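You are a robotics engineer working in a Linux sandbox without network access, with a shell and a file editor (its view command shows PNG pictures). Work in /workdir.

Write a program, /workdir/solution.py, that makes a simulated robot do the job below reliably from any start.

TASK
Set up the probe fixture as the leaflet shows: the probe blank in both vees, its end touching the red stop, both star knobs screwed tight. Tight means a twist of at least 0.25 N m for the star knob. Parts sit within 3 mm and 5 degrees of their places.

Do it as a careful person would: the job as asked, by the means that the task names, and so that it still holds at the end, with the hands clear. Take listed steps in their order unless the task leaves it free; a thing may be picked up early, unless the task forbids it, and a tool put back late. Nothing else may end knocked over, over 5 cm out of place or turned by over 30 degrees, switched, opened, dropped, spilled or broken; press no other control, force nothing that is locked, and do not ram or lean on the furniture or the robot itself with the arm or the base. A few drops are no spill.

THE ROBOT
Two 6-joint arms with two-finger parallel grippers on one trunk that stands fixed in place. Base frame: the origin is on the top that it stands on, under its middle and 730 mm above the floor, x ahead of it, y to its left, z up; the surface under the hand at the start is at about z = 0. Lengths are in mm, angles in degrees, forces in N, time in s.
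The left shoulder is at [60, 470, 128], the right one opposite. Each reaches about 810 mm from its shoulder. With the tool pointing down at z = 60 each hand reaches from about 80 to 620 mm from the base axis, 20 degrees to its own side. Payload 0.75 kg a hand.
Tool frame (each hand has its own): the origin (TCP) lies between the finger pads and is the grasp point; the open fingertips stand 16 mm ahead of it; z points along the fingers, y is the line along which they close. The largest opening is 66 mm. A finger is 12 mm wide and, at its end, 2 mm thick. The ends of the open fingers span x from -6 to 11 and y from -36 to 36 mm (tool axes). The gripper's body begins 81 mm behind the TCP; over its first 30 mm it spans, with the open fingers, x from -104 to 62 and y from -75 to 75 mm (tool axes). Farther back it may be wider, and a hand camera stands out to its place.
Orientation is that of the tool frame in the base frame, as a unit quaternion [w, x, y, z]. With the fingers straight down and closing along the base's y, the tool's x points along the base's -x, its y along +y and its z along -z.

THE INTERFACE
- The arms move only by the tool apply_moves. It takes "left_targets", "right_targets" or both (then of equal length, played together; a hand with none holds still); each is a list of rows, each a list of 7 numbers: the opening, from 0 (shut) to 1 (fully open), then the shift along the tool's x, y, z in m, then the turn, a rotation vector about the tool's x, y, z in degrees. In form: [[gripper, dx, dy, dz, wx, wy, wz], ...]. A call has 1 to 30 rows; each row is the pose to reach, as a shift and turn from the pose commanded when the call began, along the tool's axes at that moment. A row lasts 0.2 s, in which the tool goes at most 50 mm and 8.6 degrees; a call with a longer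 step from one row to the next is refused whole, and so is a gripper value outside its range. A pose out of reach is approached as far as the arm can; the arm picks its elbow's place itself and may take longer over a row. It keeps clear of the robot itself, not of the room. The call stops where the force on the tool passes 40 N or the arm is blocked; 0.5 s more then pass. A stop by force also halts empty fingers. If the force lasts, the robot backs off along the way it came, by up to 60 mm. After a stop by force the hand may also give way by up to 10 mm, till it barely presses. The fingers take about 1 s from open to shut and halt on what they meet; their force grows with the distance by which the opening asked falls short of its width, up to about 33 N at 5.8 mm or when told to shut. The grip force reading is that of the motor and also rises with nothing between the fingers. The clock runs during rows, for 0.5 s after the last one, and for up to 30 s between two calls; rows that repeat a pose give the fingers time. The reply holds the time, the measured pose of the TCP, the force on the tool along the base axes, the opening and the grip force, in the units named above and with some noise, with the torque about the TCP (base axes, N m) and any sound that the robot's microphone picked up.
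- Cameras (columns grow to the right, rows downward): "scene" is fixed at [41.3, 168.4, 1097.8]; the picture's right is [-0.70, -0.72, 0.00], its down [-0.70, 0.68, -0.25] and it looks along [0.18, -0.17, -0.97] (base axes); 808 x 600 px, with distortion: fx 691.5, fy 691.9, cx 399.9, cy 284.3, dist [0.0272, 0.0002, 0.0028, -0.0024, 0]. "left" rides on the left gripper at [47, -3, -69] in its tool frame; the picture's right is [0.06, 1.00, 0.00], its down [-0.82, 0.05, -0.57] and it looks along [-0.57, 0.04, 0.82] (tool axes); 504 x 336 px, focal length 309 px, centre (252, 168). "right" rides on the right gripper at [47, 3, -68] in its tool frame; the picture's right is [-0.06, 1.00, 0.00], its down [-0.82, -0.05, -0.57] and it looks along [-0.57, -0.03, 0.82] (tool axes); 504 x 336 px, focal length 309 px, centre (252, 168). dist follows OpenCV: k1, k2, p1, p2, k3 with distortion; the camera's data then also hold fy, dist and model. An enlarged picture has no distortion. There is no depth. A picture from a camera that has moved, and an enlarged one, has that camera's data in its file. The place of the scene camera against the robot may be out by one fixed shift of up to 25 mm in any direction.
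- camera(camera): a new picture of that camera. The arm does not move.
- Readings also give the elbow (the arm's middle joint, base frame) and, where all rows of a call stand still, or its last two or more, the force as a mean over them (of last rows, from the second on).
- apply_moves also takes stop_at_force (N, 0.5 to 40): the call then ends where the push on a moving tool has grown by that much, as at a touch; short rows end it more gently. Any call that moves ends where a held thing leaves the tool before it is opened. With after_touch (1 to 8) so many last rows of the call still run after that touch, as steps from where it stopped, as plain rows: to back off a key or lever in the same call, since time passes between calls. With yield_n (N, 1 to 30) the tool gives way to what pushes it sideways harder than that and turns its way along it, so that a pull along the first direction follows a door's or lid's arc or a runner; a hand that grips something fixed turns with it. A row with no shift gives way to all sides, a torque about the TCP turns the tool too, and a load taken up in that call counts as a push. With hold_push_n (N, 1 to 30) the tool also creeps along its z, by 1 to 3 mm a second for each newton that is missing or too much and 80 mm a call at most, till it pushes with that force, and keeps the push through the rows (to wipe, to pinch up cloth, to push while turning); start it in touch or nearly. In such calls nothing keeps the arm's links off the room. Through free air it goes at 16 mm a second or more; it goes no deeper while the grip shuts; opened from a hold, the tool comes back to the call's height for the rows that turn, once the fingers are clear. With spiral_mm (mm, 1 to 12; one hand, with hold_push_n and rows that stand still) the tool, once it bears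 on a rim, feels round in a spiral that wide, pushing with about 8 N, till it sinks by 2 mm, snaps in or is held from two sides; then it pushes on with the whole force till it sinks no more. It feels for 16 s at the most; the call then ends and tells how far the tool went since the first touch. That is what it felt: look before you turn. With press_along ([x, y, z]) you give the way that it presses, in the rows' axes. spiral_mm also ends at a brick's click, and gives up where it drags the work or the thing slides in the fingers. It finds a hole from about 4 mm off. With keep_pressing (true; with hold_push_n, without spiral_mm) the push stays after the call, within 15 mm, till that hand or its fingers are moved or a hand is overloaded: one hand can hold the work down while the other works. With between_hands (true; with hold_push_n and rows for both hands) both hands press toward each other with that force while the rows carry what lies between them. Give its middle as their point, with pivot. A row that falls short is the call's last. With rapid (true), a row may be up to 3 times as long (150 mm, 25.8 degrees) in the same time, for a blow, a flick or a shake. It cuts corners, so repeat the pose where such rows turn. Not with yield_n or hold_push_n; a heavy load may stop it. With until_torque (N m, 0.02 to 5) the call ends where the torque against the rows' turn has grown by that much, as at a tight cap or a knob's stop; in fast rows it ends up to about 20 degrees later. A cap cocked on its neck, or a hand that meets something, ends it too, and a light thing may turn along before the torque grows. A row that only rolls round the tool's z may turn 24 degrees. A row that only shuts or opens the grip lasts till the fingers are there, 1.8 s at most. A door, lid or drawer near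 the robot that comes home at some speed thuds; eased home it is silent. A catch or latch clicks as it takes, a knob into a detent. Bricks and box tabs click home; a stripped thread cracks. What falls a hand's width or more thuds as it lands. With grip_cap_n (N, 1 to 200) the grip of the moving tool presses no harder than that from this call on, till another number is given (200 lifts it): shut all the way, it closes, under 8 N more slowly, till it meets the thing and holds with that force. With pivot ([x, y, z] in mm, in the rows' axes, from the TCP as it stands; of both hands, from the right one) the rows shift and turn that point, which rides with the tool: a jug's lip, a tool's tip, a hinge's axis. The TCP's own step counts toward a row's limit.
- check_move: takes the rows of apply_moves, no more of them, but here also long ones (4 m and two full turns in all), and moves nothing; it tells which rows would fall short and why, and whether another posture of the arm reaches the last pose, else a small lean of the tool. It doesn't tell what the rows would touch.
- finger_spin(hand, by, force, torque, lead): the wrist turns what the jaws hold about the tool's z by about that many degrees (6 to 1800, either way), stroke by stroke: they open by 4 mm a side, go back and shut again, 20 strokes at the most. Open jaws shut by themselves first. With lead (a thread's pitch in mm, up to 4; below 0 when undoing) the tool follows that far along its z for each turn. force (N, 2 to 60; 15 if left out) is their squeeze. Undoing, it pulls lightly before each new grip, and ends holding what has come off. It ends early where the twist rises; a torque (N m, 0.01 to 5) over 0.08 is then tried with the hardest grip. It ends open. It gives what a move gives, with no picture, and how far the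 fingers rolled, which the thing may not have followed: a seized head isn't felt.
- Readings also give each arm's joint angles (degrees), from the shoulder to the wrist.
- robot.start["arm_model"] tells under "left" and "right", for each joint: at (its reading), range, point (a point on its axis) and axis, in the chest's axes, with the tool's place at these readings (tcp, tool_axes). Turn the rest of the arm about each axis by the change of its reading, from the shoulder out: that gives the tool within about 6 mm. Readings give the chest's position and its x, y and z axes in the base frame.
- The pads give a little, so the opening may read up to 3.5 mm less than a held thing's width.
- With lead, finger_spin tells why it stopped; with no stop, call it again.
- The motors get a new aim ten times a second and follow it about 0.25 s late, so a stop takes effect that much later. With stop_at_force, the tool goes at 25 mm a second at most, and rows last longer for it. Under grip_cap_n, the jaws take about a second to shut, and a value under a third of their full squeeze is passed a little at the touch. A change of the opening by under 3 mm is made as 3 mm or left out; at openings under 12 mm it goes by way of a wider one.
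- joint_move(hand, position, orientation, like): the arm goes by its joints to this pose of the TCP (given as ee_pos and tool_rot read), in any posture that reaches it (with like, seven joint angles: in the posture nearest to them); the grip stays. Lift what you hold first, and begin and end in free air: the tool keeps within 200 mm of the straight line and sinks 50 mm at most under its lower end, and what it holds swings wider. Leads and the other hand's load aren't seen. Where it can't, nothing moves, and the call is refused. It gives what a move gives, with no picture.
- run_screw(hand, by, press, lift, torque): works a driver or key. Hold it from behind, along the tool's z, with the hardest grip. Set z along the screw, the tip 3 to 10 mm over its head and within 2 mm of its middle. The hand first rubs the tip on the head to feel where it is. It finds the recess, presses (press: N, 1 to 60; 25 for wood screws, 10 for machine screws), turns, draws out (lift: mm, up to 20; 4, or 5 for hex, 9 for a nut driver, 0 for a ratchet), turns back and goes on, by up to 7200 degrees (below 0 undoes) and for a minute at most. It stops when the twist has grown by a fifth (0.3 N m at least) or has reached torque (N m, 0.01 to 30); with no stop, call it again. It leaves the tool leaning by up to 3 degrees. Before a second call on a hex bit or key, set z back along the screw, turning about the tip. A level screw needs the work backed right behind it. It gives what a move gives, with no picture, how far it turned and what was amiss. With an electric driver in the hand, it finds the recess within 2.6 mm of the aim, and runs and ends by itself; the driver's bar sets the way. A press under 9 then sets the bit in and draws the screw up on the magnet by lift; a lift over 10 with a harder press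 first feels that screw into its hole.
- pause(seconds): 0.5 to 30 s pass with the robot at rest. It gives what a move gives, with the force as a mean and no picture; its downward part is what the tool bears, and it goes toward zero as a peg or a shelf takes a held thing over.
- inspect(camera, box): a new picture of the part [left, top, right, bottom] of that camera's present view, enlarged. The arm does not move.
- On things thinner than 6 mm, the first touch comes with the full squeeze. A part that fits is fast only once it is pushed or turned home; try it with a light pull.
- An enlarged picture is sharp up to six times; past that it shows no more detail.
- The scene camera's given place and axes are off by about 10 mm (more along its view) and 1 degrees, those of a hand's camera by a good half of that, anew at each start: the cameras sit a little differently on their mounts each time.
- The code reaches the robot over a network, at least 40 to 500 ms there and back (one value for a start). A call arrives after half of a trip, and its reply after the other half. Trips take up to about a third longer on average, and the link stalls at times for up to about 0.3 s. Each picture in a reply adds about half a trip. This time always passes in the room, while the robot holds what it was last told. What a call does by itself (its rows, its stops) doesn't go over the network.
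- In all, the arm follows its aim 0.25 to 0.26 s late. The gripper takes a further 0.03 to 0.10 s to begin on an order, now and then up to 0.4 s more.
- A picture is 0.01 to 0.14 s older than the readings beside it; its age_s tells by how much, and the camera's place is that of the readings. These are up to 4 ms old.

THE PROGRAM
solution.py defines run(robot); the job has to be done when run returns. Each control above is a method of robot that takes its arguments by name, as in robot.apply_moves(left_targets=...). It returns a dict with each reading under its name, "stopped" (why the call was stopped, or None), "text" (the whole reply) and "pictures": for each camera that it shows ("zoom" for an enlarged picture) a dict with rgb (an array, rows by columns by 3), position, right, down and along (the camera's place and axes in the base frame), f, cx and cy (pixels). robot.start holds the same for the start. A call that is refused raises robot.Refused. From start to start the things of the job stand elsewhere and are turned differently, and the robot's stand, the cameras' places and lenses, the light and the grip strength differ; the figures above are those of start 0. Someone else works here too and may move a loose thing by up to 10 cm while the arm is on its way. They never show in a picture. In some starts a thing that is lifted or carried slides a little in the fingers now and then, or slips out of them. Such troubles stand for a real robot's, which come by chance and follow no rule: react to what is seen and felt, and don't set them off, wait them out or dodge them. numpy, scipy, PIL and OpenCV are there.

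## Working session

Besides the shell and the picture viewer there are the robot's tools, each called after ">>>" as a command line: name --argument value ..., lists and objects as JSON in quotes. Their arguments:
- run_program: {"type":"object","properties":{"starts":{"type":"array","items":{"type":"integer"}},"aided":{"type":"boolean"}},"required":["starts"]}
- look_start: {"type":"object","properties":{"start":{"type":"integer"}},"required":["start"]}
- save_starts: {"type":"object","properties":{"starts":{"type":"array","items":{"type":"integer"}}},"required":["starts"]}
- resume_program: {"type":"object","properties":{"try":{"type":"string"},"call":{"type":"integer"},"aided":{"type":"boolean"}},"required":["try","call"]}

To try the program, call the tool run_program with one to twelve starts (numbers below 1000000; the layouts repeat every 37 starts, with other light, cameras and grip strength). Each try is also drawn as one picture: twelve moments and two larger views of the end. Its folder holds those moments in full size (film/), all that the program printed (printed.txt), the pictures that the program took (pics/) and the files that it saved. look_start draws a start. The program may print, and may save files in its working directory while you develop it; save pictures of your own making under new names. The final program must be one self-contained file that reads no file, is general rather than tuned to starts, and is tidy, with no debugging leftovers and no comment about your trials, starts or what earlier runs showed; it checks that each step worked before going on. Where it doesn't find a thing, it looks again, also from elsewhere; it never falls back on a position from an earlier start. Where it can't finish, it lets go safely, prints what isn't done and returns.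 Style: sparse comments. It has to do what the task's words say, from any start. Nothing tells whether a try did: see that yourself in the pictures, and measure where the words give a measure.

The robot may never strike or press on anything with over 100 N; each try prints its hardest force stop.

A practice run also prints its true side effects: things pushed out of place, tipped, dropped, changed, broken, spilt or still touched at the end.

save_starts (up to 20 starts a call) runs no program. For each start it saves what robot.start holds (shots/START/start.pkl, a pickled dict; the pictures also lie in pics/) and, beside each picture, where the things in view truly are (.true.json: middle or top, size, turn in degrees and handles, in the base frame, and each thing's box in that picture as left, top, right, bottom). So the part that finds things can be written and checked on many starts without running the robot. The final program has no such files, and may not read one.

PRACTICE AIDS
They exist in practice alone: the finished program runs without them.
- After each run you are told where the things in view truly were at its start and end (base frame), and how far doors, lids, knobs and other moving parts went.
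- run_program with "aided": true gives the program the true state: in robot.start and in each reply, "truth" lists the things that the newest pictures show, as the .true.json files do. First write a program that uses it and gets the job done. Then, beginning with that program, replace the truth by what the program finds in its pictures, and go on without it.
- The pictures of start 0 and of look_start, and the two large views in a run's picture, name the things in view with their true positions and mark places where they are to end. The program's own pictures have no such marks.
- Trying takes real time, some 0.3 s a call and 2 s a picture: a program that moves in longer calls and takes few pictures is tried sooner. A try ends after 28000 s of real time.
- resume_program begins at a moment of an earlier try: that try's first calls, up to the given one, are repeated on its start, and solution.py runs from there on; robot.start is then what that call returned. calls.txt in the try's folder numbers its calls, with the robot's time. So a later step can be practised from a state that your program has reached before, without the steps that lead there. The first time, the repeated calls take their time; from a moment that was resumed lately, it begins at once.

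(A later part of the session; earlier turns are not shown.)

```bash
cd /workdir && cat src/f_terrain.py
```

```text
def slab(x, y, length, width, height):
    return block(length, [(-width / 2, height), (width / 2, height)]), frame(p=[x, y, 0])


LABEL_TOP = BOARD_TOP + 0.2
FURNISHINGS = {
    "left": [slab(-70, 0, 26, 180, 17), slab(-117, 0, 13, 86, LABEL_TOP), slab(80, -55, 26, 9, 32), slab(80, 55, 26, 9, 32)],
    "right": [slab(90, 0, 26, 180, 23), slab(-117, 0, 13, 86, LABEL_TOP), slab(14.5, -30, 7, 7, 17), slab(5, -89, 7, 7, 17),
              slab(-78, -60, 12, 12, 17), slab(-78, -100, 12, 12, 17)],
    "plate": [slab(0, 0, 260, 130, PLATE_TOP)] + [(turned([(4, 0), (4, STUD_TOP - 1), (3, STUD_TOP)]), on_plate(x, y, 0)) for x, y in STUDS]}
LEAFLET = block(430, [(0, 2), (132, 285), (150, 285)])
ARM_FOOT, ARM_COLUMN, POLE = turned([(102, 0), (102, 20)]), turned([(62, 0), (62, 130)]), turned([(50, 0), (50, 40), (25, 40), (25, 400)])


class Terrain:
    """Heights of all that stands on the table, on a grid; floor holds those of the flat tops alone."""

    CELL, CORNER, SIZE = 2.0, np.array([-160.0, -700.0]), (480, 700)

    def __init__(self, marks, things):
        self.floor = np.zeros(self.SIZE, np.float32)
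        for mark in marks:
            self.floor[mark.covers(self.grid())] = mark.top
        self.height, self.fixed, self.grown = self.floor.copy(), things, {}
        for shape, T in things:
            self.add(shape, T)

    @classmethod
    def grid(cls):
        xy = (np.indices(cls.SIZE).transpose(1, 2, 0) + 0.5) * cls.CELL + cls.CORNER
        return np.concatenate([xy, np.zeros((*cls.SIZE, 1))], -1)

    def cells(self, X):
        ij = np.clip(((X[..., :2] - self.CORNER) / self.CELL).astype(int), 0, np.array(self.SIZE) - 1)
        return ij[..., 0], ij[..., 1]

    def add(self, shape, T):
        X = apply(T, shape.skin)
        for d in ((-0.7, -0.7, 0), (-0.7, 0.7, 0), (0.7, -0.7, 0), (0.7, 0.7, 0)):
            np.maximum.at(self.height, self.cells(X + d), X[:, 2].astype(np.float32))

    def with_parts(self, parts):
        other = copy.copy(self)
        other.height, other.grown = self.height.copy(), {}
        flat = [part for part in parts if part.seat is not None and not part.kind.round]
        for part in flat:
            other.add(part.kind.shape, part.T)
        other.floor = np.where(other.height > self.height, other.height, self.floor)
        for part in parts:
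            if part not in flat:
                other.add(part.kind.shape, part.T)
        return other

    def under(self, X, margin=0):
        """The greatest height within a margin round each point."""
        if margin not in self.grown:
            size = 2 * round(margin / self.CELL) + 1
            self.grown[margin] = cv2.dilate(self.height, cv2.getStructuringElement(cv2.MORPH_ELLIPSE, (size, size)))
        return self.grown[margin][self.cells(X)]

    def hides(self, eye, X):
        way = (eye - X) / np.linalg.norm(eye - X, axis=1, keepdims=True)
        P = X + np.r_[1.2, 3:80:3][:, None, None] * way
        return (P[..., 2] < self.under(P) - 0.5).any(0)

    def owners(self, view):
        """For each pixel of a picture, the number of the big fixed thing that it shows, or zero."""
        if view.owners is None:
            mask = np.zeros(view.hidden.shape, np.uint8)
            for k, X in enumerate(apply(T, shape.skin[::1 + len(shape.skin) // 1500]) for shape, T in self.fixed if shape.radius > 30):
                X = X[(X - view.eye) @ view.T[:3, 2] > 15]
                if len(X):
                    cv2.fillConvexPoly(mask, cv2.convexHull(np.round(view.project(X)).astype(np.int32)), k + 1)
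            view.owners = cv2.dilate(mask, np.ones((7, 7), np.uint8))
        return view.owners


def ground_map(views, colour):
    """For each cell of the table, the share of the pictures that show that colour there."""
    X = Terrain.grid()
    total, seen = np.zeros((2, *Terrain.SIZE), np.float32)
    for view in views:
        near = np.linalg.norm(X - view.eye, axis=-1) < 520
        uv = view.project(X[near])
        clear, t = view.clear(uv), view.tones(uv)
        total[near] += clear * colour(t) * (t[:, 0] > 3.5)
        seen[near] += clear
    return total / (seen + 0.3)


def find_leaflet(terrain, paper, mat):
    """The pose of the leaflet, from its white lower margin."""
    ys = np.arange(-210, 211, 10)
    inside = [(5, y, 0) for y in ys]
    outside = [(-5, y, 0) for y in ys] + [(x, y, 0) for x in (4, 8, 12, 16) for y in (-222, 222)]
    places = np.stack(np.meshgrid(np.arange(420, 620, 2), np.arange(-180, 180, 4), 0), -1).reshape(-1, 3)
    best, evidence = (-np.inf,), paper - mat
    for turn in range(-10, 11):
        a, b = (evidence[terrain.cells(places[:, None] + X @ rot([0, 0, turn]).T)].sum(1) for X in (inside, outside))
        best = max(best, ((a - b).max(), (a - b).argmax(), turn))
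    return frame(rot([0, 0, best[2] - 90]), places[best[1]])


ODD = 0.6


def turns(v):
    return Rotation.from_rotvec(v, degrees=True).as_matrix().astype(np.float32)


def spaced(p, score, gap, count):
    """Indices of the best points that keep a gap between them."""
    order, keep = np.argsort(-score), []
    while len(order) and len(keep) < count:
        keep.append(order[0])
        order = order[np.linalg.norm(p[order] - p[order[0]], axis=1) > gap]
    return np.array(keep, int)


class Search:
    """Looks for parts of one kind in some pictures. A guess is a rotation and the place of the part's middle."""

    def __init__(self, kind, views, terrain=None, wide=False):
        self.kind, self.shape, self.views, self.terrain, self.wide = kind, kind.shape, views, terrain, wide
        self.colours = [self.colouring(view) for view in views]
        self.random = np.random.default_rng(int(views[-1].rgb.sum()))

    def colouring(self, view):
        """How much each pixel looks like the part. Flat steel mirrors any colour, and a fixed thing's own colour counts little."""
        colour = self.kind.colour(tones(view.rgb) - view.rig.mat).astype(np.float32)
        if self.wide:
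            if self.kind is VEE:
                colour = np.maximum(colour, ODD * oddness(view.rgb))
            owners = self.terrain.owners(view)
            for k in set(np.unique(owners)) - {0}:
                c = colour[owners == k]
                usual = np.percentile(c, 92)
                colour[owners == k] = np.maximum(0.35 * c, ramp(c, usual + 0.05, usual + 0.4))
        return colour

    def rate(self, R, p, tolerance):
        """How well each guess meets the pictures' edges, and how well their colours."""
        edges, hue, seen, topped = np.zeros((4, len(p)), np.float32)
        middle, n = self.shape.centre.astype(np.float32), self.shape.sketches.shape[1] // 2
        crowns = self.shape.crowns[(R[:, 2] @ SIDES.T).argmax(1)]
        for view, colour in zip(self.views, self.colours):
            d, axes = (view.eye - p).astype(np.float32), view.T[:3, :3].astype(np.float32)
            height, width = view.hidden.shape
            off = np.abs(view.project(p) - view.centre) - self.shape.radius * view.f / 200
            i = np.flatnonzero((off < view.centre).all(1) & ((d * d).sum(1) < 400 ** 2))
            side = ((d[i, None] @ R[i])[:, 0] @ SIDES.T).argmax(1)
            c = (np.concatenate([self.shape.sketches[side], crowns[i]], 1) - middle) @ (R[i].transpose(0, 2, 1) @ axes) - (d[i] @ axes)[:, None]
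            scale = view.f / np.maximum(c[..., 2], 1)
            u, v = (c[..., k] * scale + np.float32(view.centre[k] + 0.5) for k in (0, 1))
            way = np.round(np.arctan2(u[:, n:2 * n] - u[:, :n], v[:, :n] - v[:, n:2 * n]) * (8 / np.pi)).astype(int) % 8
            at = np.clip(v, 0, height - 1).astype(int) * width + np.clip(u, 0, width - 1).astype(int)
            clear = (view.hidden.ravel()[at] == 0) & (u > 1) & (u < width - 1) & (v > 1) & (v < height - 1)
            gap = view.edge_gaps().ravel()[way * (height * width) + at[:, :n]] / np.minimum(8 * np.hypot(1.3, tolerance * scale[:, :1]), 255)
            edges[i] += (np.maximum(1 - gap * gap, 0) * clear[:, :n]).mean(1)
            seen[i] += clear[:, :n].mean(1)
            hue[i] += (colour.ravel()[at[:, 2 * n:]] * clear[:, 2 * n:]).mean(1)
            topped[i] += clear[:, 2 * n:].mean(1)
        return edges / (seen + 0.7), hue / (topped + 0.5)

    def merit(self, R, p, tolerance):
        if len(p) > 2000:
            return np.concatenate([self.merit(R[k:k + 2000], p[k:k + 2000], tolerance) for k in range(0, len(p), 2000)])
        edges, hue = self.rate(R, p, tolerance)
        if self.terrain is None:
            return edges
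        X = self.shape.extremes @ R.transpose(0, 2, 1) + p[:, None]
        sunk = ramp((self.terrain.floor[self.terrain.cells(X)] - X[..., 2]).max(1), 1.5, 5) * (np.abs(R[:, 2, 2]) < 0.99)
        sunk = np.maximum(sunk, ramp(X[..., 2].min(1), -1, -3))
        buried = ramp(self.terrain.under(p) - p[:, 2], -1.5, 1) * ((R[:, 2, 2] < 0.97) | (self.kind not in RINGED))
        return edges + 0.6 * hue - 0.5 * buried - 0.2 * sunk

    def guesses(self, ground, count):
        """Guesses in all ways of resting, wherever the pictures agree on the part's colour."""
        found = []
        ground = ground + UP * self.terrain.floor[self.terrain.cells(ground)][:, None]
        feet = np.concatenate([ground + UP * lift for lift in {0, self.kind.lift}])
        for k, rest in enumerate(self.kind.rests):
            z = (self.shape.corners - self.shape.centre) @ rest[2]
            own, seen = np.zeros((2, len(feet)))
            for view, colour in zip(self.views, self.colours):
                uv = view.project(feet + UP * (np.ptp(z) - 1))
                clear = view.clear(uv)
                own, seen = own + clear * remap(colour, uv), seen + clear
            weight = np.maximum(own / (seen + 0.7) - 0.2, 0) ** 3 + 1e-6 * (seen > 0) + 1e-10
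            n = count // (2 + k)
            p = feet[evenly(weight, n)] + self.random.normal(0, 1, (n, 3)) * [1, 1, 0] - UP * z.min()
            yaw, spin = (turns(self.random.uniform(0, most, (n, 1)) * UP) for most in (360, 360 * self.kind.round))
            R = yaw @ rest.astype(np.float32) @ spin
            found.append(self.leaned(R, p, self.random.random(n) < 0.5))
        return joined(found)

    def leaned(self, R, p, some):
        """Tips some guesses at random and lets them down on what is under them."""
        R[some] = turns(self.random.normal(0, 4 if self.kind is BLANK else 20, (some.sum(), 3)) * [1, 1, 0]) @ R[some]
        X = self.shape.samples @ R[some].transpose(0, 2, 1) + p[some, None]
        p[some, 2] += np.sort(self.terrain.under(X) - X[..., 2], 1)[:, -2]
        return R, p

    def refine(self, R, p, keep, lever):
        """Breeds the best guesses toward the pictures; the lever tells how much a turn sets two of them apart."""
        def marks(R, p):
            return np.hstack([p, lever * R[:, :, 2], lever * R[:, :, 1] * (not self.kind.round)])

        best = spaced(marks(R, p), self.merit(R, p, 4), 5, keep)
        for tolerance, share in ((3.5, 1), (3, 0.75), (2.4, 0.6), (1.8, 0.5), (1.3, 0.4), (1, 0.35), (0.7, 0.3)):
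            n, brood = len(best), 40
            d = (self.random.random((n * brood, 6)) < 0.5) * self.random.normal(0, 0.6 * tolerance, (n * brood, 6))
            d[::brood] = 0
            R, p = turns(d[:, :3] * 57 / self.shape.radius) @ R[best].repeat(brood, 0), p[best].repeat(brood, 0) + d[:, 3:]
            merit = self.merit(R, p, tolerance)
            best = merit.reshape(n, brood).argmax(1) + brood * np.arange(n)
            best = best[spaced(marks(R[best], p[best]), merit[best], 4, max(1, int(keep * share)))]
        return [frame(r, c - r @ self.shape.centre) for r, c in zip(Rotation.from_matrix(R[best]).as_matrix(), p[best])]

    def as_guesses(self, poses):
        poses = np.reshape(poses, (-1, 4, 4))
        return poses[:, :3, :3].astype(np.float32), poses[:, :3, :3] @ self.shape.centre + poses[:, :3, 3]

    def near(self, T):
        return [view for view in self.views if np.linalg.norm(view.eye - apply(T, self.shape.centre)) < 400]

    def unnatural(self, T):
        """How much a pose floats, sinks into things or would topple."""
        X = apply(T, self.shape.skin[evenly(np.linalg.norm(self.shape.area, axis=1), 600)])
        floating, clearance = ramp((X[:, 2] - self.terrain.under(X, 4)).min(), 3, 6), X[:, 2] - self.terrain.under(X, 2)
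        if abs(T[2, 2]) > 0.99 or self.kind is BLANK:
            return floating
        feet = X[clearance < max(clearance.min(), 0) + 1.5] - apply(T, self.shape.centre)
        toppling = ramp(max((feet @ heading(a)).min() for a in range(0, 360, 20)), 1.5, 6)
        on_edge = self.kind is WASHER and abs(T[2, 2]) < 0.7 and np.ptp(feet[:, 2]) < 3
        return max(floating, ramp(np.mean(X[:, 2] < self.terrain.under(X) - 1.5), 0.12, 0.3), 0.8 * toppling, on_edge)

    def lettered(self, T):
        """Whether what would be a lying pin has stripes across it, as print has."""
        if self.kind is not PIN or abs(T[2, 2]) > 0.8:
            return 0.0
        stripes = []
        for view in self.near(T):
            across = unit(np.cross(view.eye - T[:3, 3], T[:3, 2]))
            uv = view.project(apply(T, np.arange(5, 25, 0.5)[:, None] * UP) + np.arange(-3, 4)[:, None, None] * across)
            if view.clear(uv).all():
                stripes.append(np.abs(np.diff(view.tones(uv)[..., 0])).mean())
        return ramp(np.median(stripes or [0]), 0.04, 0.12)

    def judged(self, T):
        """A part with that pose, scored from 0 to 1 by how sure it is."""
        hue = self.rate(*self.as_guesses(T), 0.5)[1][0]
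        share, length = support(self.shape, T, self.near(T), self.terrain.hides)
        mirrors = self.kind.colour in (is_steel, is_polished) and not self.wide
        score = share * ramp(hue, -0.15 - 0.75 * mirrors, 0.55) * (1 - 0.5 * self.unnatural(T)) * (1 - 0.7 * self.lettered(T))
        score *= 0.9 if self.kind.rested(T, self.terrain) is None else 1
        return Part(self.kind, T, score, (score - 0.3) * length)

    def polished(self, T):
        T = fitted(self.kind, T, self.near(T), self.terrain, (2.5, 1.5, 1))
        if self.kind is BLANK:
            slid = np.array([shifted(T, T[:3, 2] * d) for d in np.arange(-120, 120, 1.5)])
            T = fitted(self.kind, slid[self.merit(*self.as_guesses(slid), 1.2).argmax()], self.near(T), self.terrain, (3, 1.5, 1))
        return self.judged(T)

    def find(self, ground, count, lever=2.5):
        """Likely parts over some points of the table, best first."""
        parts = [self.polished(T) for T in self.refine(*self.guesses(ground, count), int(count ** 0.5 / 2.5), lever)]
        best = spaced(np.array([part.centre for part in parts]), np.array([part.evidence for part in parts]), max(8, 0.6 * self.shape.radius), 10)
        return sorted((parts[k] for k in best), key=lambda part: -part.score)

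    def study(self, ground, T, depths):
        """The one part in close pictures; it is tried turned over, and while there is doubt the search is deepened."""
        def better(parts):
            return max(parts + [best], key=lambda part: part.evidence)

        best = self.polished(T)
        for count in depths:
            best = better(self.find(ground, count, min(self.shape.radius / 2, 15)))
            turned_over = [nudged(best.T, np.r_[180 * axis, 0, 0, 0], best.centre) for axis in best.T[:3, :3].T]
            best = better([self.polished(T) for T in self.refine(*self.as_guesses(turned_over), 10, 15)])
            if not 0.12 < best.score < 0.6:
                break
        return self.judged(fitted(self.kind, best.T, self.views, self.terrain))


def fitted(kind, T, views, terrain, reaches=(2, 1.2, 0.8, 0.6)):
    """The pose of a part on the table, set flat on what it rests on where the pictures allow."""
    rough, T = T, fit_pose(kind.shape, T, views, reaches, information(5, 5, 8, 3, 3, 3), terrain.hides)
    flat = next((pose for pose in (kind.rested(T, terrain), kind.rested(rough, terrain)) if pose is not None), None)
    if flat is None:
        return T
    flat = fit_pose(kind.shape, flat, views, reaches[-2:], information(0.02, 0.02, 8, 3, 3, 0.3), terrain.hides)
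    return flat if support(kind.shape, flat, views, terrain.hides)[0] > 0.85 * support(kind.shape, T, views, terrain.hides)[0] else T
```

```bash
cd /workdir && cat src/g_arm.py src/h_motion.py
```

```text
class Mishap(Exception):
    """A step went wrong in a way that looking again may mend."""


class OutOfReach(Mishap):
    """The arm did not get to a pose."""


class Friction:
    """How far an arm's joints trail their command; offsets and the dead bands' sizes are learnt on the way."""

    NOISE = 0.12

    def __init__(self, rig):
        self.rig, self.learnt, self.doubt = rig, np.zeros(12), np.diag([0.3] * 6 + [0.12] * 6) ** 2

    def model(self, q, way):
        load = self.rig.weight_torques(q)
        middle = np.array([0, 0.19 + 0.17 * load[0], 0.4, 0, 0.02 + 0.45 * load[3], 0])
        drag = -way * np.array([0.135, 0.465 + 0.095 * abs(load[0]), 0.45, 0.14, 0.2, 0.2])
        return middle + drag, np.hstack([np.eye(6), np.diag(drag)])

    def lead(self, q, way):
        """The command at which the joints stop at q when they come that way."""
        lag, slopes = self.model(q, way)
        return np.clip(q - lag - slopes @ self.learnt, *self.rig.chain.range.T)

    def unsettle(self, spread):
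        self.doubt[:6, :6] += np.eye(6) * np.square(spread)

    def learn(self, q, way, error):
        H = self.model(q, way)[1][way != 0]
        S = H @ self.doubt @ H.T + self.NOISE ** 2 * np.eye(len(H))
        gain, most = self.doubt @ H.T @ np.linalg.inv(S), 2.5 * np.sqrt(np.diag(S))
        self.learnt += gain @ np.clip(error[way != 0], -most, most)
        self.doubt -= gain @ H @ self.doubt


class Arm:
    """One arm, steered in true poses; its commands lead the joints by their friction."""

    IDLE = np.array([0.06, 0.06, 0.09, 0.2, 0.2, 0.2])
    NEW_LOAD = np.array([0, 0.15, 0.08, 0, 0.08, 0])

    def __init__(self, robot, side):
        self.robot, self.side = robot, side
        self.rig = Rig(robot.start, side)
        self.chain, self.sign = self.rig.chain, 1 if side == "left" else -1
        self.grip, self.held = 1.0, None
        self.take(robot.start)
        self.aim, self.friction = self.q, Friction(self.rig)

    def take(self, reply):
        self.reply = reply
        self.q = self.chain.inverse(read_pose(reply, self.side))
        self.width = reply[self.side + "_width"]

    @property
    def pose(self):
        return self.rig.true_pose(self.q)

    def rebase(self):
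        """After a stop the robot's command is unknown; a move by the joints sets it anew."""
        self.aim = self.friction.lead(self.q, np.zeros(6))
        T = self.chain.forward(self.aim)
        x, y, z, w = Rotation.from_matrix(T[:3, :3]).as_quat().tolist()
        try:
            self.take(self.robot.joint_move(hand=self.side, position=T[:3, 3].tolist(), orientation=[w, x, y, z],
                                            like=list(self.reply[self.side + "_joint angles"])))
            self.friction.unsettle(0.06)
        except self.robot.Refused:
            log('REBASE refused')  #D
            self.friction.unsettle(1.0)

    def rows(self, poses):
        back = inv(self.chain.forward(self.aim))
        return {self.side + "_targets": [[self.grip, *(D[:3, 3] / 1000).tolist(), *rotvec(D[:3, :3]).tolist()] for D in back @ poses]}

    def send(self, aims):
        for k in range(0, len(aims), 30):
            some = aims[k:k + 30]
            self.take(self.robot.apply_moves(**self.rows(np.array([self.chain.forward(q) for q in some]))))
            self.aim = some[-1]
            if self.reply["stopped"] or "short by" in self.reply["text"]:
                stop = self.reply["stopped"]
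                log('SHORT', [l for l in self.reply['text'].split('\n') if 'short by' in l][:1], self.q, self.reply[self.side + '_ft_force'])  #D
                self.rebase()
                raise Mishap(f"the {self.side} arm was stopped: {stop}") if stop else OutOfReach(f"the {self.side} arm fell short")

    def check_reach(self, T):
        """Asks the robot whether it gets to a pose nearby without meeting itself."""
        rows = self.rows(self.chain.forward(self.friction.lead(self.rig.joints_for(T), np.zeros(6)))[None])
        if "fall short" in self.robot.check_move(**rows)["text"]:
            raise OutOfReach(f"the {self.side} arm would fall short")

    def steps(self, a, b, pace):
        """Rows from one joint vector to another, at most pace millimetres each."""
        n = 1
        while True:
            rows = np.linspace(a, b, n + 1)
            poses = [self.chain.forward(q) for q in rows]
            moves = [inv(A) @ B for A, B in zip(poses, poses[1:])]
            over = max(max(np.linalg.norm(D[:3, 3]) / pace, np.linalg.norm(rotvec(D[:3, :3])) / 8.3) for D in moves)
            if over <= 1:
                return list(rows[1:])
            n = max(n + 1, int(n * over))

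    def follow(self, path, pace=45.0, rest=1, free=True):
        """Moves through joint vectors; the first row takes up the slack, and moves in free air teach the friction."""
        ways = [np.sign(b - a) * (np.abs(b - a) > self.IDLE) for a, b in zip([self.q, *path], path)]
        rows = self.steps(self.aim, self.friction.lead(self.q, ways[0]), 45)
        for q, way in zip(path, ways):
            rows += self.steps(rows[-1], self.friction.lead(q, way), pace)
        self.friction.unsettle(0.05 * min(np.abs(path[-1] - self.q).max() / 30, 1) ** 0.5)
        self.send(rows + rows[-1:] * rest)
        note('move', side=self.side, target=path[-1], q=self.q, aim=self.aim, way=ways[-1], free=free and rest, bias=self.friction.learnt.copy(), held=self.held and self.held.kind.name, load=self.rig.weight_torques(self.q))  #D
        if free and rest:
            self.friction.learn(path[-1], ways[-1], self.q - path[-1])

    def straight(self, T, start=None):
        start = self.pose if start is None else start
        d, turn = T[:3, 3] - start[:3, 3], rotvec(T[:3, :3] @ start[:3, :3].T)
        n = int(np.linalg.norm(d) / 25) + 1
        return [self.rig.joints_for(frame(rot(turn * k / n) @ start[:3, :3], start[:3, 3] + d * k / n)) for k in range(1, n + 1)]

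    def slide(self, T, pace=20.0, free=True):
        self.follow(self.straight(T), pace, 1, free)

    def place(self, T, point=FINGERTIP, pace=6.0, free=True):
        """A short move that puts a point of the tool where T has it; wrist joints that are near enough stay."""
        q = self.rig.joints_for(T)
        q[3:] = np.where(np.abs(q - self.q) < self.IDLE, self.q, q)[3:]
        origins, axes, _ = self.chain.links(q)
        J = np.radians(np.cross(axes[:3], apply(T, point) - origins[:3])).T
        q[:3] += np.linalg.solve(J.T @ J + 0.01 * np.eye(3), J.T @ (apply(T, point) - apply(self.rig.true_pose(q), point)))
        self.follow([q], pace, 1, free)
        return apply(self.pose, point) - apply(T, point)

    def roll(self, by, pace=24.0, **limits):
        """Rolls the wrist alone; tells why that was stopped, if it was. A stop calls for a rebase."""
        angles = np.linspace(0, by, int(abs(by) / pace) + 2)[1:]
        self.take(self.robot.apply_moves(**{self.side + "_targets": [[self.grip, 0, 0, 0, 0, 0, a] for a in wrap(angles).tolist()]}, **limits))
        self.aim = self.aim + [0, 0, 0, 0, 0, by]
        return self.reply["stopped"]

    def hold(self, load):
        self.held = load
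        self.friction.unsettle(self.NEW_LOAD)

    def open_to(self, width):
        self.grip = float(np.clip(width / FULL_WIDTH, 0, 1))
        self.send([self.aim] * 2)

    def look(self, point=None, span=60.0):
        """A picture of the surroundings, or one enlarged about a point to that many millimetres of height."""
        load = None
        if point is None:
            picture = self.robot.camera(camera=self.side)["pictures"][self.side]
            load = self.held and apply(self.held.T, self.held.kind.shape.corners)
        else:
            c = apply(inv(self.rig.camera_pose(self.q)), point)
            half = np.clip(span / 2 * LENS / max(c[2], 1), 28, 168) * np.array([1.5, 1])
            middle = np.clip(c[:2] / max(c[2], 1) * LENS + [252, 168], half, [504, 336] - half)
            box = np.round([*(middle - half), *(middle + half)]).astype(int).tolist()
            picture = self.robot.inspect(camera=self.side, box=box)["pictures"]["zoom"]
        self.rig.tie(read_pose(self.reply, self.side), lens_frame(picture))
        return View(self.rig, picture, self.width, load)


FINGER_SECTIONS = [(-1.6, 8.4, 0, 1.6, 16), (-3, 9.2, 0.4, 3.4, 12), (-5.2, 10.4, 1, 6, 6), (-8, 12, 1.8, 9.6, -2), (-11.7, 14, 2.8, 14, -12),
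                   (-14, 15.2, 3.4, 17, -18), (-16, 16.4, 4, 19.5, -24), (-19, 18, 4.5, 23, -32), (-22, 20, 5, 27, -40), (-32, 32, 6, 42, -60)]
FINGER_HULL = np.concatenate([densify(np.array([(x0, y0, z), (x1, y0, z), (x1, y1, z), (x0, y1, z), (x0, y0, z)]), 4 if z > 0 else 6.5 if z > -50 else 14)[1:]
                              for x0, x1, y0, y1, z in FINGER_SECTIONS])
BODY_HULL = np.array([(x, y, -81) for x in np.linspace(-104, 62, 9) for y in np.linspace(-75, 75, 8)]
                     + [(x, y, -125) for x in (-104, -20, 66) for y in (-75, 0, 75)]
                     + [(x, y, z) for x, z in ((34, -72), (60, -60)) for y in (-22, 0, 22)]
                     + [(x, y, -220) for x in (-55, 55) for y in (-55, 55)])
SELF_PROBES = np.array([(3, 35, 8, 0), (3, -35, 8, 0), (-1, 38, -37, 17), (-1, -38, -37, 17), (0, 0, -120, 70)], float)
SIGHT_LINE = unit([-0.36, 0, 0.93])
LEEWAY = 14, 11, 8, 6


def elbow_room(arm, poses):
    """Roughly how far the gripper is from where the robot stops to spare its own base and mast."""
    X = SELF_PROBES[:, :3] @ np.swapaxes(poses[..., :3, :3], -1, -2) + poses[..., None, :3, 3]
    x, y, z = np.moveaxis(X - arm.chain.shoulder * [1, 1, 0], -1, 0)
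    foot = np.maximum(np.hypot(np.maximum(x - 48, 0), np.maximum(np.abs(y) - 36 - 14 * ramp(x, 20, -10), 0)) - 71, z - 100)
    column = np.hypot(np.hypot(x, y), np.maximum(z - 150, 0)) - 88
    return np.minimum((np.minimum(foot, column) - SELF_PROBES[:, 3]).min(-1), np.linalg.norm(X[..., 2:, :2], axis=-1).min(-1) - 125)


def posture_cost(arm, poses):
    """How awkward each pose is for the arm; infinite where it cannot be taken."""
    q = arm.rig.rough_joints(poses)
    margin, overhang, room = arm.chain.margin(q), arm.chain.overhang(q), elbow_room(arm, poses)
    tilt = np.degrees(np.arccos(np.clip(-poses[..., 2, 2], -1, 1)))
    cost = (tilt / 35) ** 2 + 2 * ramp(margin, 14, 3) ** 2 + ramp(overhang, -15, 0) + (q[..., 5] / 400) ** 2 + 15 * ramp(room, 20, -22) ** 2
    return np.where((margin > 3) & (overhang < 0) & (tilt < 58) & (room > -22), cost, np.inf)


def crowding_cost(terrain, poses, openings):
    """How near the gripper comes to other things; infinite where it would touch them."""
    R, p = poses[:, :3, :3].transpose(0, 2, 1), poses[:, None, :3, 3]
    half = FINGER_HULL + np.minimum(openings, FULL_WIDTH)[:, None, None] * [0, 0.5, 0]
    F, B = np.concatenate([half, half * [1, -1, 1]], 1) @ R + p, BODY_HULL @ R + p
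    tight, near, loose = ((F[..., 2] - terrain.under(F, margin)).min(1) for margin in (0, 2, 6))
    body = (B[..., 2] - terrain.under(B, 12)).min(1)
    cost = 0.6 * ramp(tight, 2.5, 0.5) + 2.5 * (near < 0.1) + 0.8 * (loose < 0.1) + 1.5 * ramp(body, 12, 1)
    return np.where((tight > 0.1) & (body > 1) & (np.abs(B[..., 1]).max(1) < 600), cost, np.inf)


def retreat(poses):
    """The way up that keeps the open fingers beside the part."""
    y = poses[..., :3, 1]
    way = UP - y * y[..., 2:]
    return way / (np.linalg.norm(way, axis=-1, keepdims=True) + 1e-9)


def way_out(arm, T):
    """The way to leave a pose: up, or back along the fingers where the robot's own body is near."""
    return max((retreat(T), -T[:3, 2]), key=lambda way: min(elbow_room(arm, shifted(T, 40 * way)), 15))


def approach_cost(terrain, poses, openings):
    return np.maximum(crowding_cost(terrain, poses, openings), crowding_cost(terrain, shifted(poses, 12 * retreat(poses)), openings))


def opening_for(terrain, tool, width):
    """As wide as the room beside the part allows."""
    openings = width + np.array(LEEWAY, float)
    cost = approach_cost(terrain, np.array([tool] * len(LEEWAY)), openings) + 0.3 * np.arange(len(LEEWAY))
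    return openings[cost.argmin() if np.isfinite(cost).any() else -1]


def tool_costs(arm, terrain, poses, widths, rise, tried=48):
    """Cost of gripper poses (rows: grasps, columns: likenesses) that are come to from so far above."""
    cost = np.full(poses.shape[:2], np.inf)
    upright = (poses[..., 2, 2] < -0.53) & (np.abs(poses[..., 2, 1]) < 0.62)
    at = poses[upright]
    cost[upright] = posture_cost(arm, at) + 0.3 * posture_cost(arm, shifted(at, UP * rise)) + 12 * at[:, 2, 1] ** 2
    np.put_along_axis(cost, cost.argsort(1)[:, tried:], np.inf, 1)
    i, j = np.nonzero(np.isfinite(cost))
    for k in range(0, len(i), 200):
        some = i[k:k + 200], j[k:k + 200]
        cost[some] += approach_cost(terrain, poses[some], widths[some[0]] + LEEWAY[-1])
    return cost


class Station:
    """A pose of a part, with each arm's best cost and tool pose there for every grasp."""

    def __init__(self, arms, terrain, part, T, holds, toll=0.0):
        self.T, self.toll = T, toll
        grasps, widths, flaws = holds
        poses = (part.kind.levelled(T) @ part.kind.likenesses)[None] @ grasps[:, None]
        costs = np.array([tool_costs(arm, terrain, poses, widths, 45, 2 if toll else 48) for arm in arms])
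        for arm, tool in part.shunned:
            alike = (np.einsum("...ij,ij", poses[..., :3, :3], tool[:3, :3]) > 2.9) & (np.linalg.norm(poses[..., :3, 3] - tool[:3, 3], axis=-1) < 15)
            costs += 8 * alike * np.array([other is arm for other in arms])[:, None, None]
        self.costs = costs.min(2) + flaws / 2
        self.tools = poses[np.arange(len(poses)), costs.argmin(2)]


def relay_stations(arms, terrain, mat, part, holds):
    """Ways to set a part down on the bare mat."""
    kind, stations = part.kind, []
    room = cv2.distanceTransform(np.uint8((terrain.height == 0) & (cv2.blur(mat, (3, 3)) > 0.3)), cv2.DIST_L2, 5) * terrain.CELL
    X = terrain.grid()[::5, ::5].reshape(-1, 3)
    X = X[(X[:, 0] > 110) & (X[:, 0] < 520) & (np.abs(X[:, 1]) < 400) & (room[terrain.cells(X)] > min(kind.shape.radius, 30) + 8)]
    tolls = 3 + 2 * ramp(room[terrain.cells(X)], kind.shape.radius + 40, kind.shape.radius)
    hemmed = ramp(np.minimum(np.linalg.norm(X, axis=1), np.linalg.norm(np.abs(X) - np.abs(arms[0].chain.shoulder), axis=1) - 40), 260, 170)
    for k in spaced(X, -tolls - np.abs(X[:, 1]) / 400 - np.abs(X[:, 0] - 280) / 800, 60, 10):
        for R, risk in zip(kind.rests, kind.risks):
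            for yaw in range(0, 1 if kind.round and abs(R[2, 2]) > 0.99 else 180 if kind in (PIN, BLANK) else 360, 45):
                T = frame(rot([0, 0, yaw]) @ R)
                T = shifted(T, X[k] - apply(T, kind.shape.centre) * [1, 1, 0] - kind.lowest(T) * UP)
                if room[terrain.cells(apply(T, kind.shape.corners))].min() > 8:
                    stations.append(Station(arms, terrain, part, T, holds, tolls[k] + risk + 5 * kind.rolls(T) * hemmed[k]))
    return stations


def plan_transfer(arms, terrain, mat, part, seat, spare=False):
    """The first move of the cheapest way to the seat, by way of the mat if need be: arm, grasp, tool pose and goal."""
    holds = part.kind.holds(spare)
    stations = [Station(arms, terrain, part, T, holds) for T in (part.T, seat)]
    if (stations[0].costs + stations[1].costs).min() > 8 and np.isfinite(stations[0].costs).any():
        stations += relay_stations(arms, terrain, mat, part, holds)
    costs = np.array([station.costs.ravel() for station in stations])
    links = np.array([(row + costs).min(1) for row in costs]) + [station.toll for station in stations]
    left = np.where(np.arange(len(stations)) == 1, 0, np.inf)
    for _ in range(3):
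        left[2:] = (links + left).min(1)[2:]
    total = links[0] + left
    if total.min() > 22 and not spare:
        return plan_transfer(arms, terrain, mat, part, seat, True)
    if not np.isfinite(total.min()):
        raise Mishap(f"no way was found to bring the {part.kind.name} to its place")
    goal = stations[total.argmin()]
    a, grasp = np.unravel_index((stations[0].costs + goal.costs).argmin(), goal.costs.shape)
    log('plan', part.kind.name, arms[a].side, 'cost %.1f' % total.min(), 'tilts %.0f %.0f' % tuple(angle_between(s.tools[a, grasp][:3, 2], -UP) for s in (stations[0], goal)), 'relay' * (goal is not stations[1]), goal.T[:3, 3])  #D
    return arms[a], grasp, stations[0].tools[a, grasp], goal.T


def raised(arm, T, level):
    """The pose with the fingertips lifted to a level, drawn in or out if that is too far from the shoulder or too near."""
    lift, inward = max(0, level - apply(T, FINGERTIP)[2]), unit((arm.chain.shoulder - T[:3, 3]) * [1, 1, 0])
    poses = np.array([shifted(T, lift * UP - out * inward) for out in np.arange(0, lift + 1, 5)])
    T = poses[np.minimum(elbow_room(arm, poses), 20).argmax()]
    while arm.rig.rough_joints(T)[2] - arm.chain.crook < 14:
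        T = shifted(T, 4 * inward)
    return T


def route(arm, terrain, T):
    """Joint vectors that lead the gripper, and what it holds, over everything to T."""
    half = FINGER_HULL[::5] + [0, max(arm.width, arm.grip * FULL_WIDTH) / 2, 0]
    hull = np.vstack([half, half * [1, -1, 1], BODY_HULL] + ([] if arm.held is None else [apply(arm.held.T, arm.held.kind.shape.skin[::17])]))
    start, best = arm.pose, (-np.inf,)
    for level, detour in ((0, 0), (70, 0), (100, 0), (125, 0), (150, 0), (190, 0), (125, 1), (190, 1)):
        a, b = raised(arm, start, level), raised(arm, T, level)
        stops = [arm.rig.joints_for(a), arm.rig.joints_for(b)]
        if detour:
            stops.insert(1, np.r_[(stops[0][0] + stops[1][0]) / 2, -8, 98, 0, 90, (stops[0][5] + stops[1][5]) / 2])
        line = np.concatenate([np.linspace(p, q, 16) for p, q in zip(stops, stops[1:])])
        poses = np.array([arm.rig.true_pose(q) for q in line])
        X, room = hull @ poses[:, :3, :3].transpose(0, 2, 1) + poses[:, None, :3, 3], elbow_room(arm, poses)
        slack = min((X[..., 2] - terrain.under(X, 14)).min() - 16, 3 - arm.chain.overhang(line).max(),
                    room.min() - min(room[0], room[-1], 25) + 2, 0)
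        if slack > best[0]:
            best = slack, a, b, stops
        if slack == 0:
            break
    _, a, b, stops = best
    up = arm.straight(a) if np.linalg.norm(a - start) > 3 else []
    down = arm.straight(T, b) if np.linalg.norm(b - T) > 0.1 else []
    return up + stops[1:] + down


def viewpoints(arm, terrain, point, distance, count, taken=(), facing=None):
    """Tool poses that show a point from well separated sides, all roughly facing one way if that is given."""
    axes = np.array([tool_axes(yaw, lean) for yaw in range(0, 360, 15) for lean in (-30, -15, -5, 10, 25, 40)] * 3)
    poses, extra = np.tile(np.eye(4), (len(axes), 1, 1)), np.repeat([0, 55, 120], len(axes) // 3)
    poses[:, :3, :3], rays = axes, axes @ SIGHT_LINE
    poses[:, :3, 3] = point - rays * (distance + extra)[:, None] - axes @ arm.rig.mount[:3, 3]
    cost = 0.4 * posture_cost(arm, poses) + crowding_cost(terrain, shifted(poses, -22 * UP), np.full(len(poses), FULL_WIDTH)) + extra / 35
    P = point - rays * np.arange(25, 90, 4)[:, None, None]
    cost += 3 * (P[..., 2] < terrain.under(P, 6)).any(0) + ((rays[:, 2] + 0.86) / 0.14) ** 2 * 0.3 + np.where(elbow_room(arm, poses) > 22, 0, np.inf)
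    if facing is not None:
        cost += 12 * ramp(rays @ facing, 0.35, 0.1)
    q, last, chosen, used = arm.rig.rough_joints(poses), arm.q, [], [unit(point - view.eye) for view in taken]
    for _ in range(count):
        apart = np.degrees(np.arccos(np.clip(rays @ np.reshape(used, (-1, 3)).T, -1, 1)))
        total = cost + np.abs(q - last).max(1) / 200 + np.where(apart < 8, np.inf, 5 * ramp(apart, 42, 0)).sum(1)
        k = total.argmin()
        if np.isfinite(total[k]):
            chosen.append(poses[k])
            used.append(rays[k])
            last = q[k]
    return chosen
```

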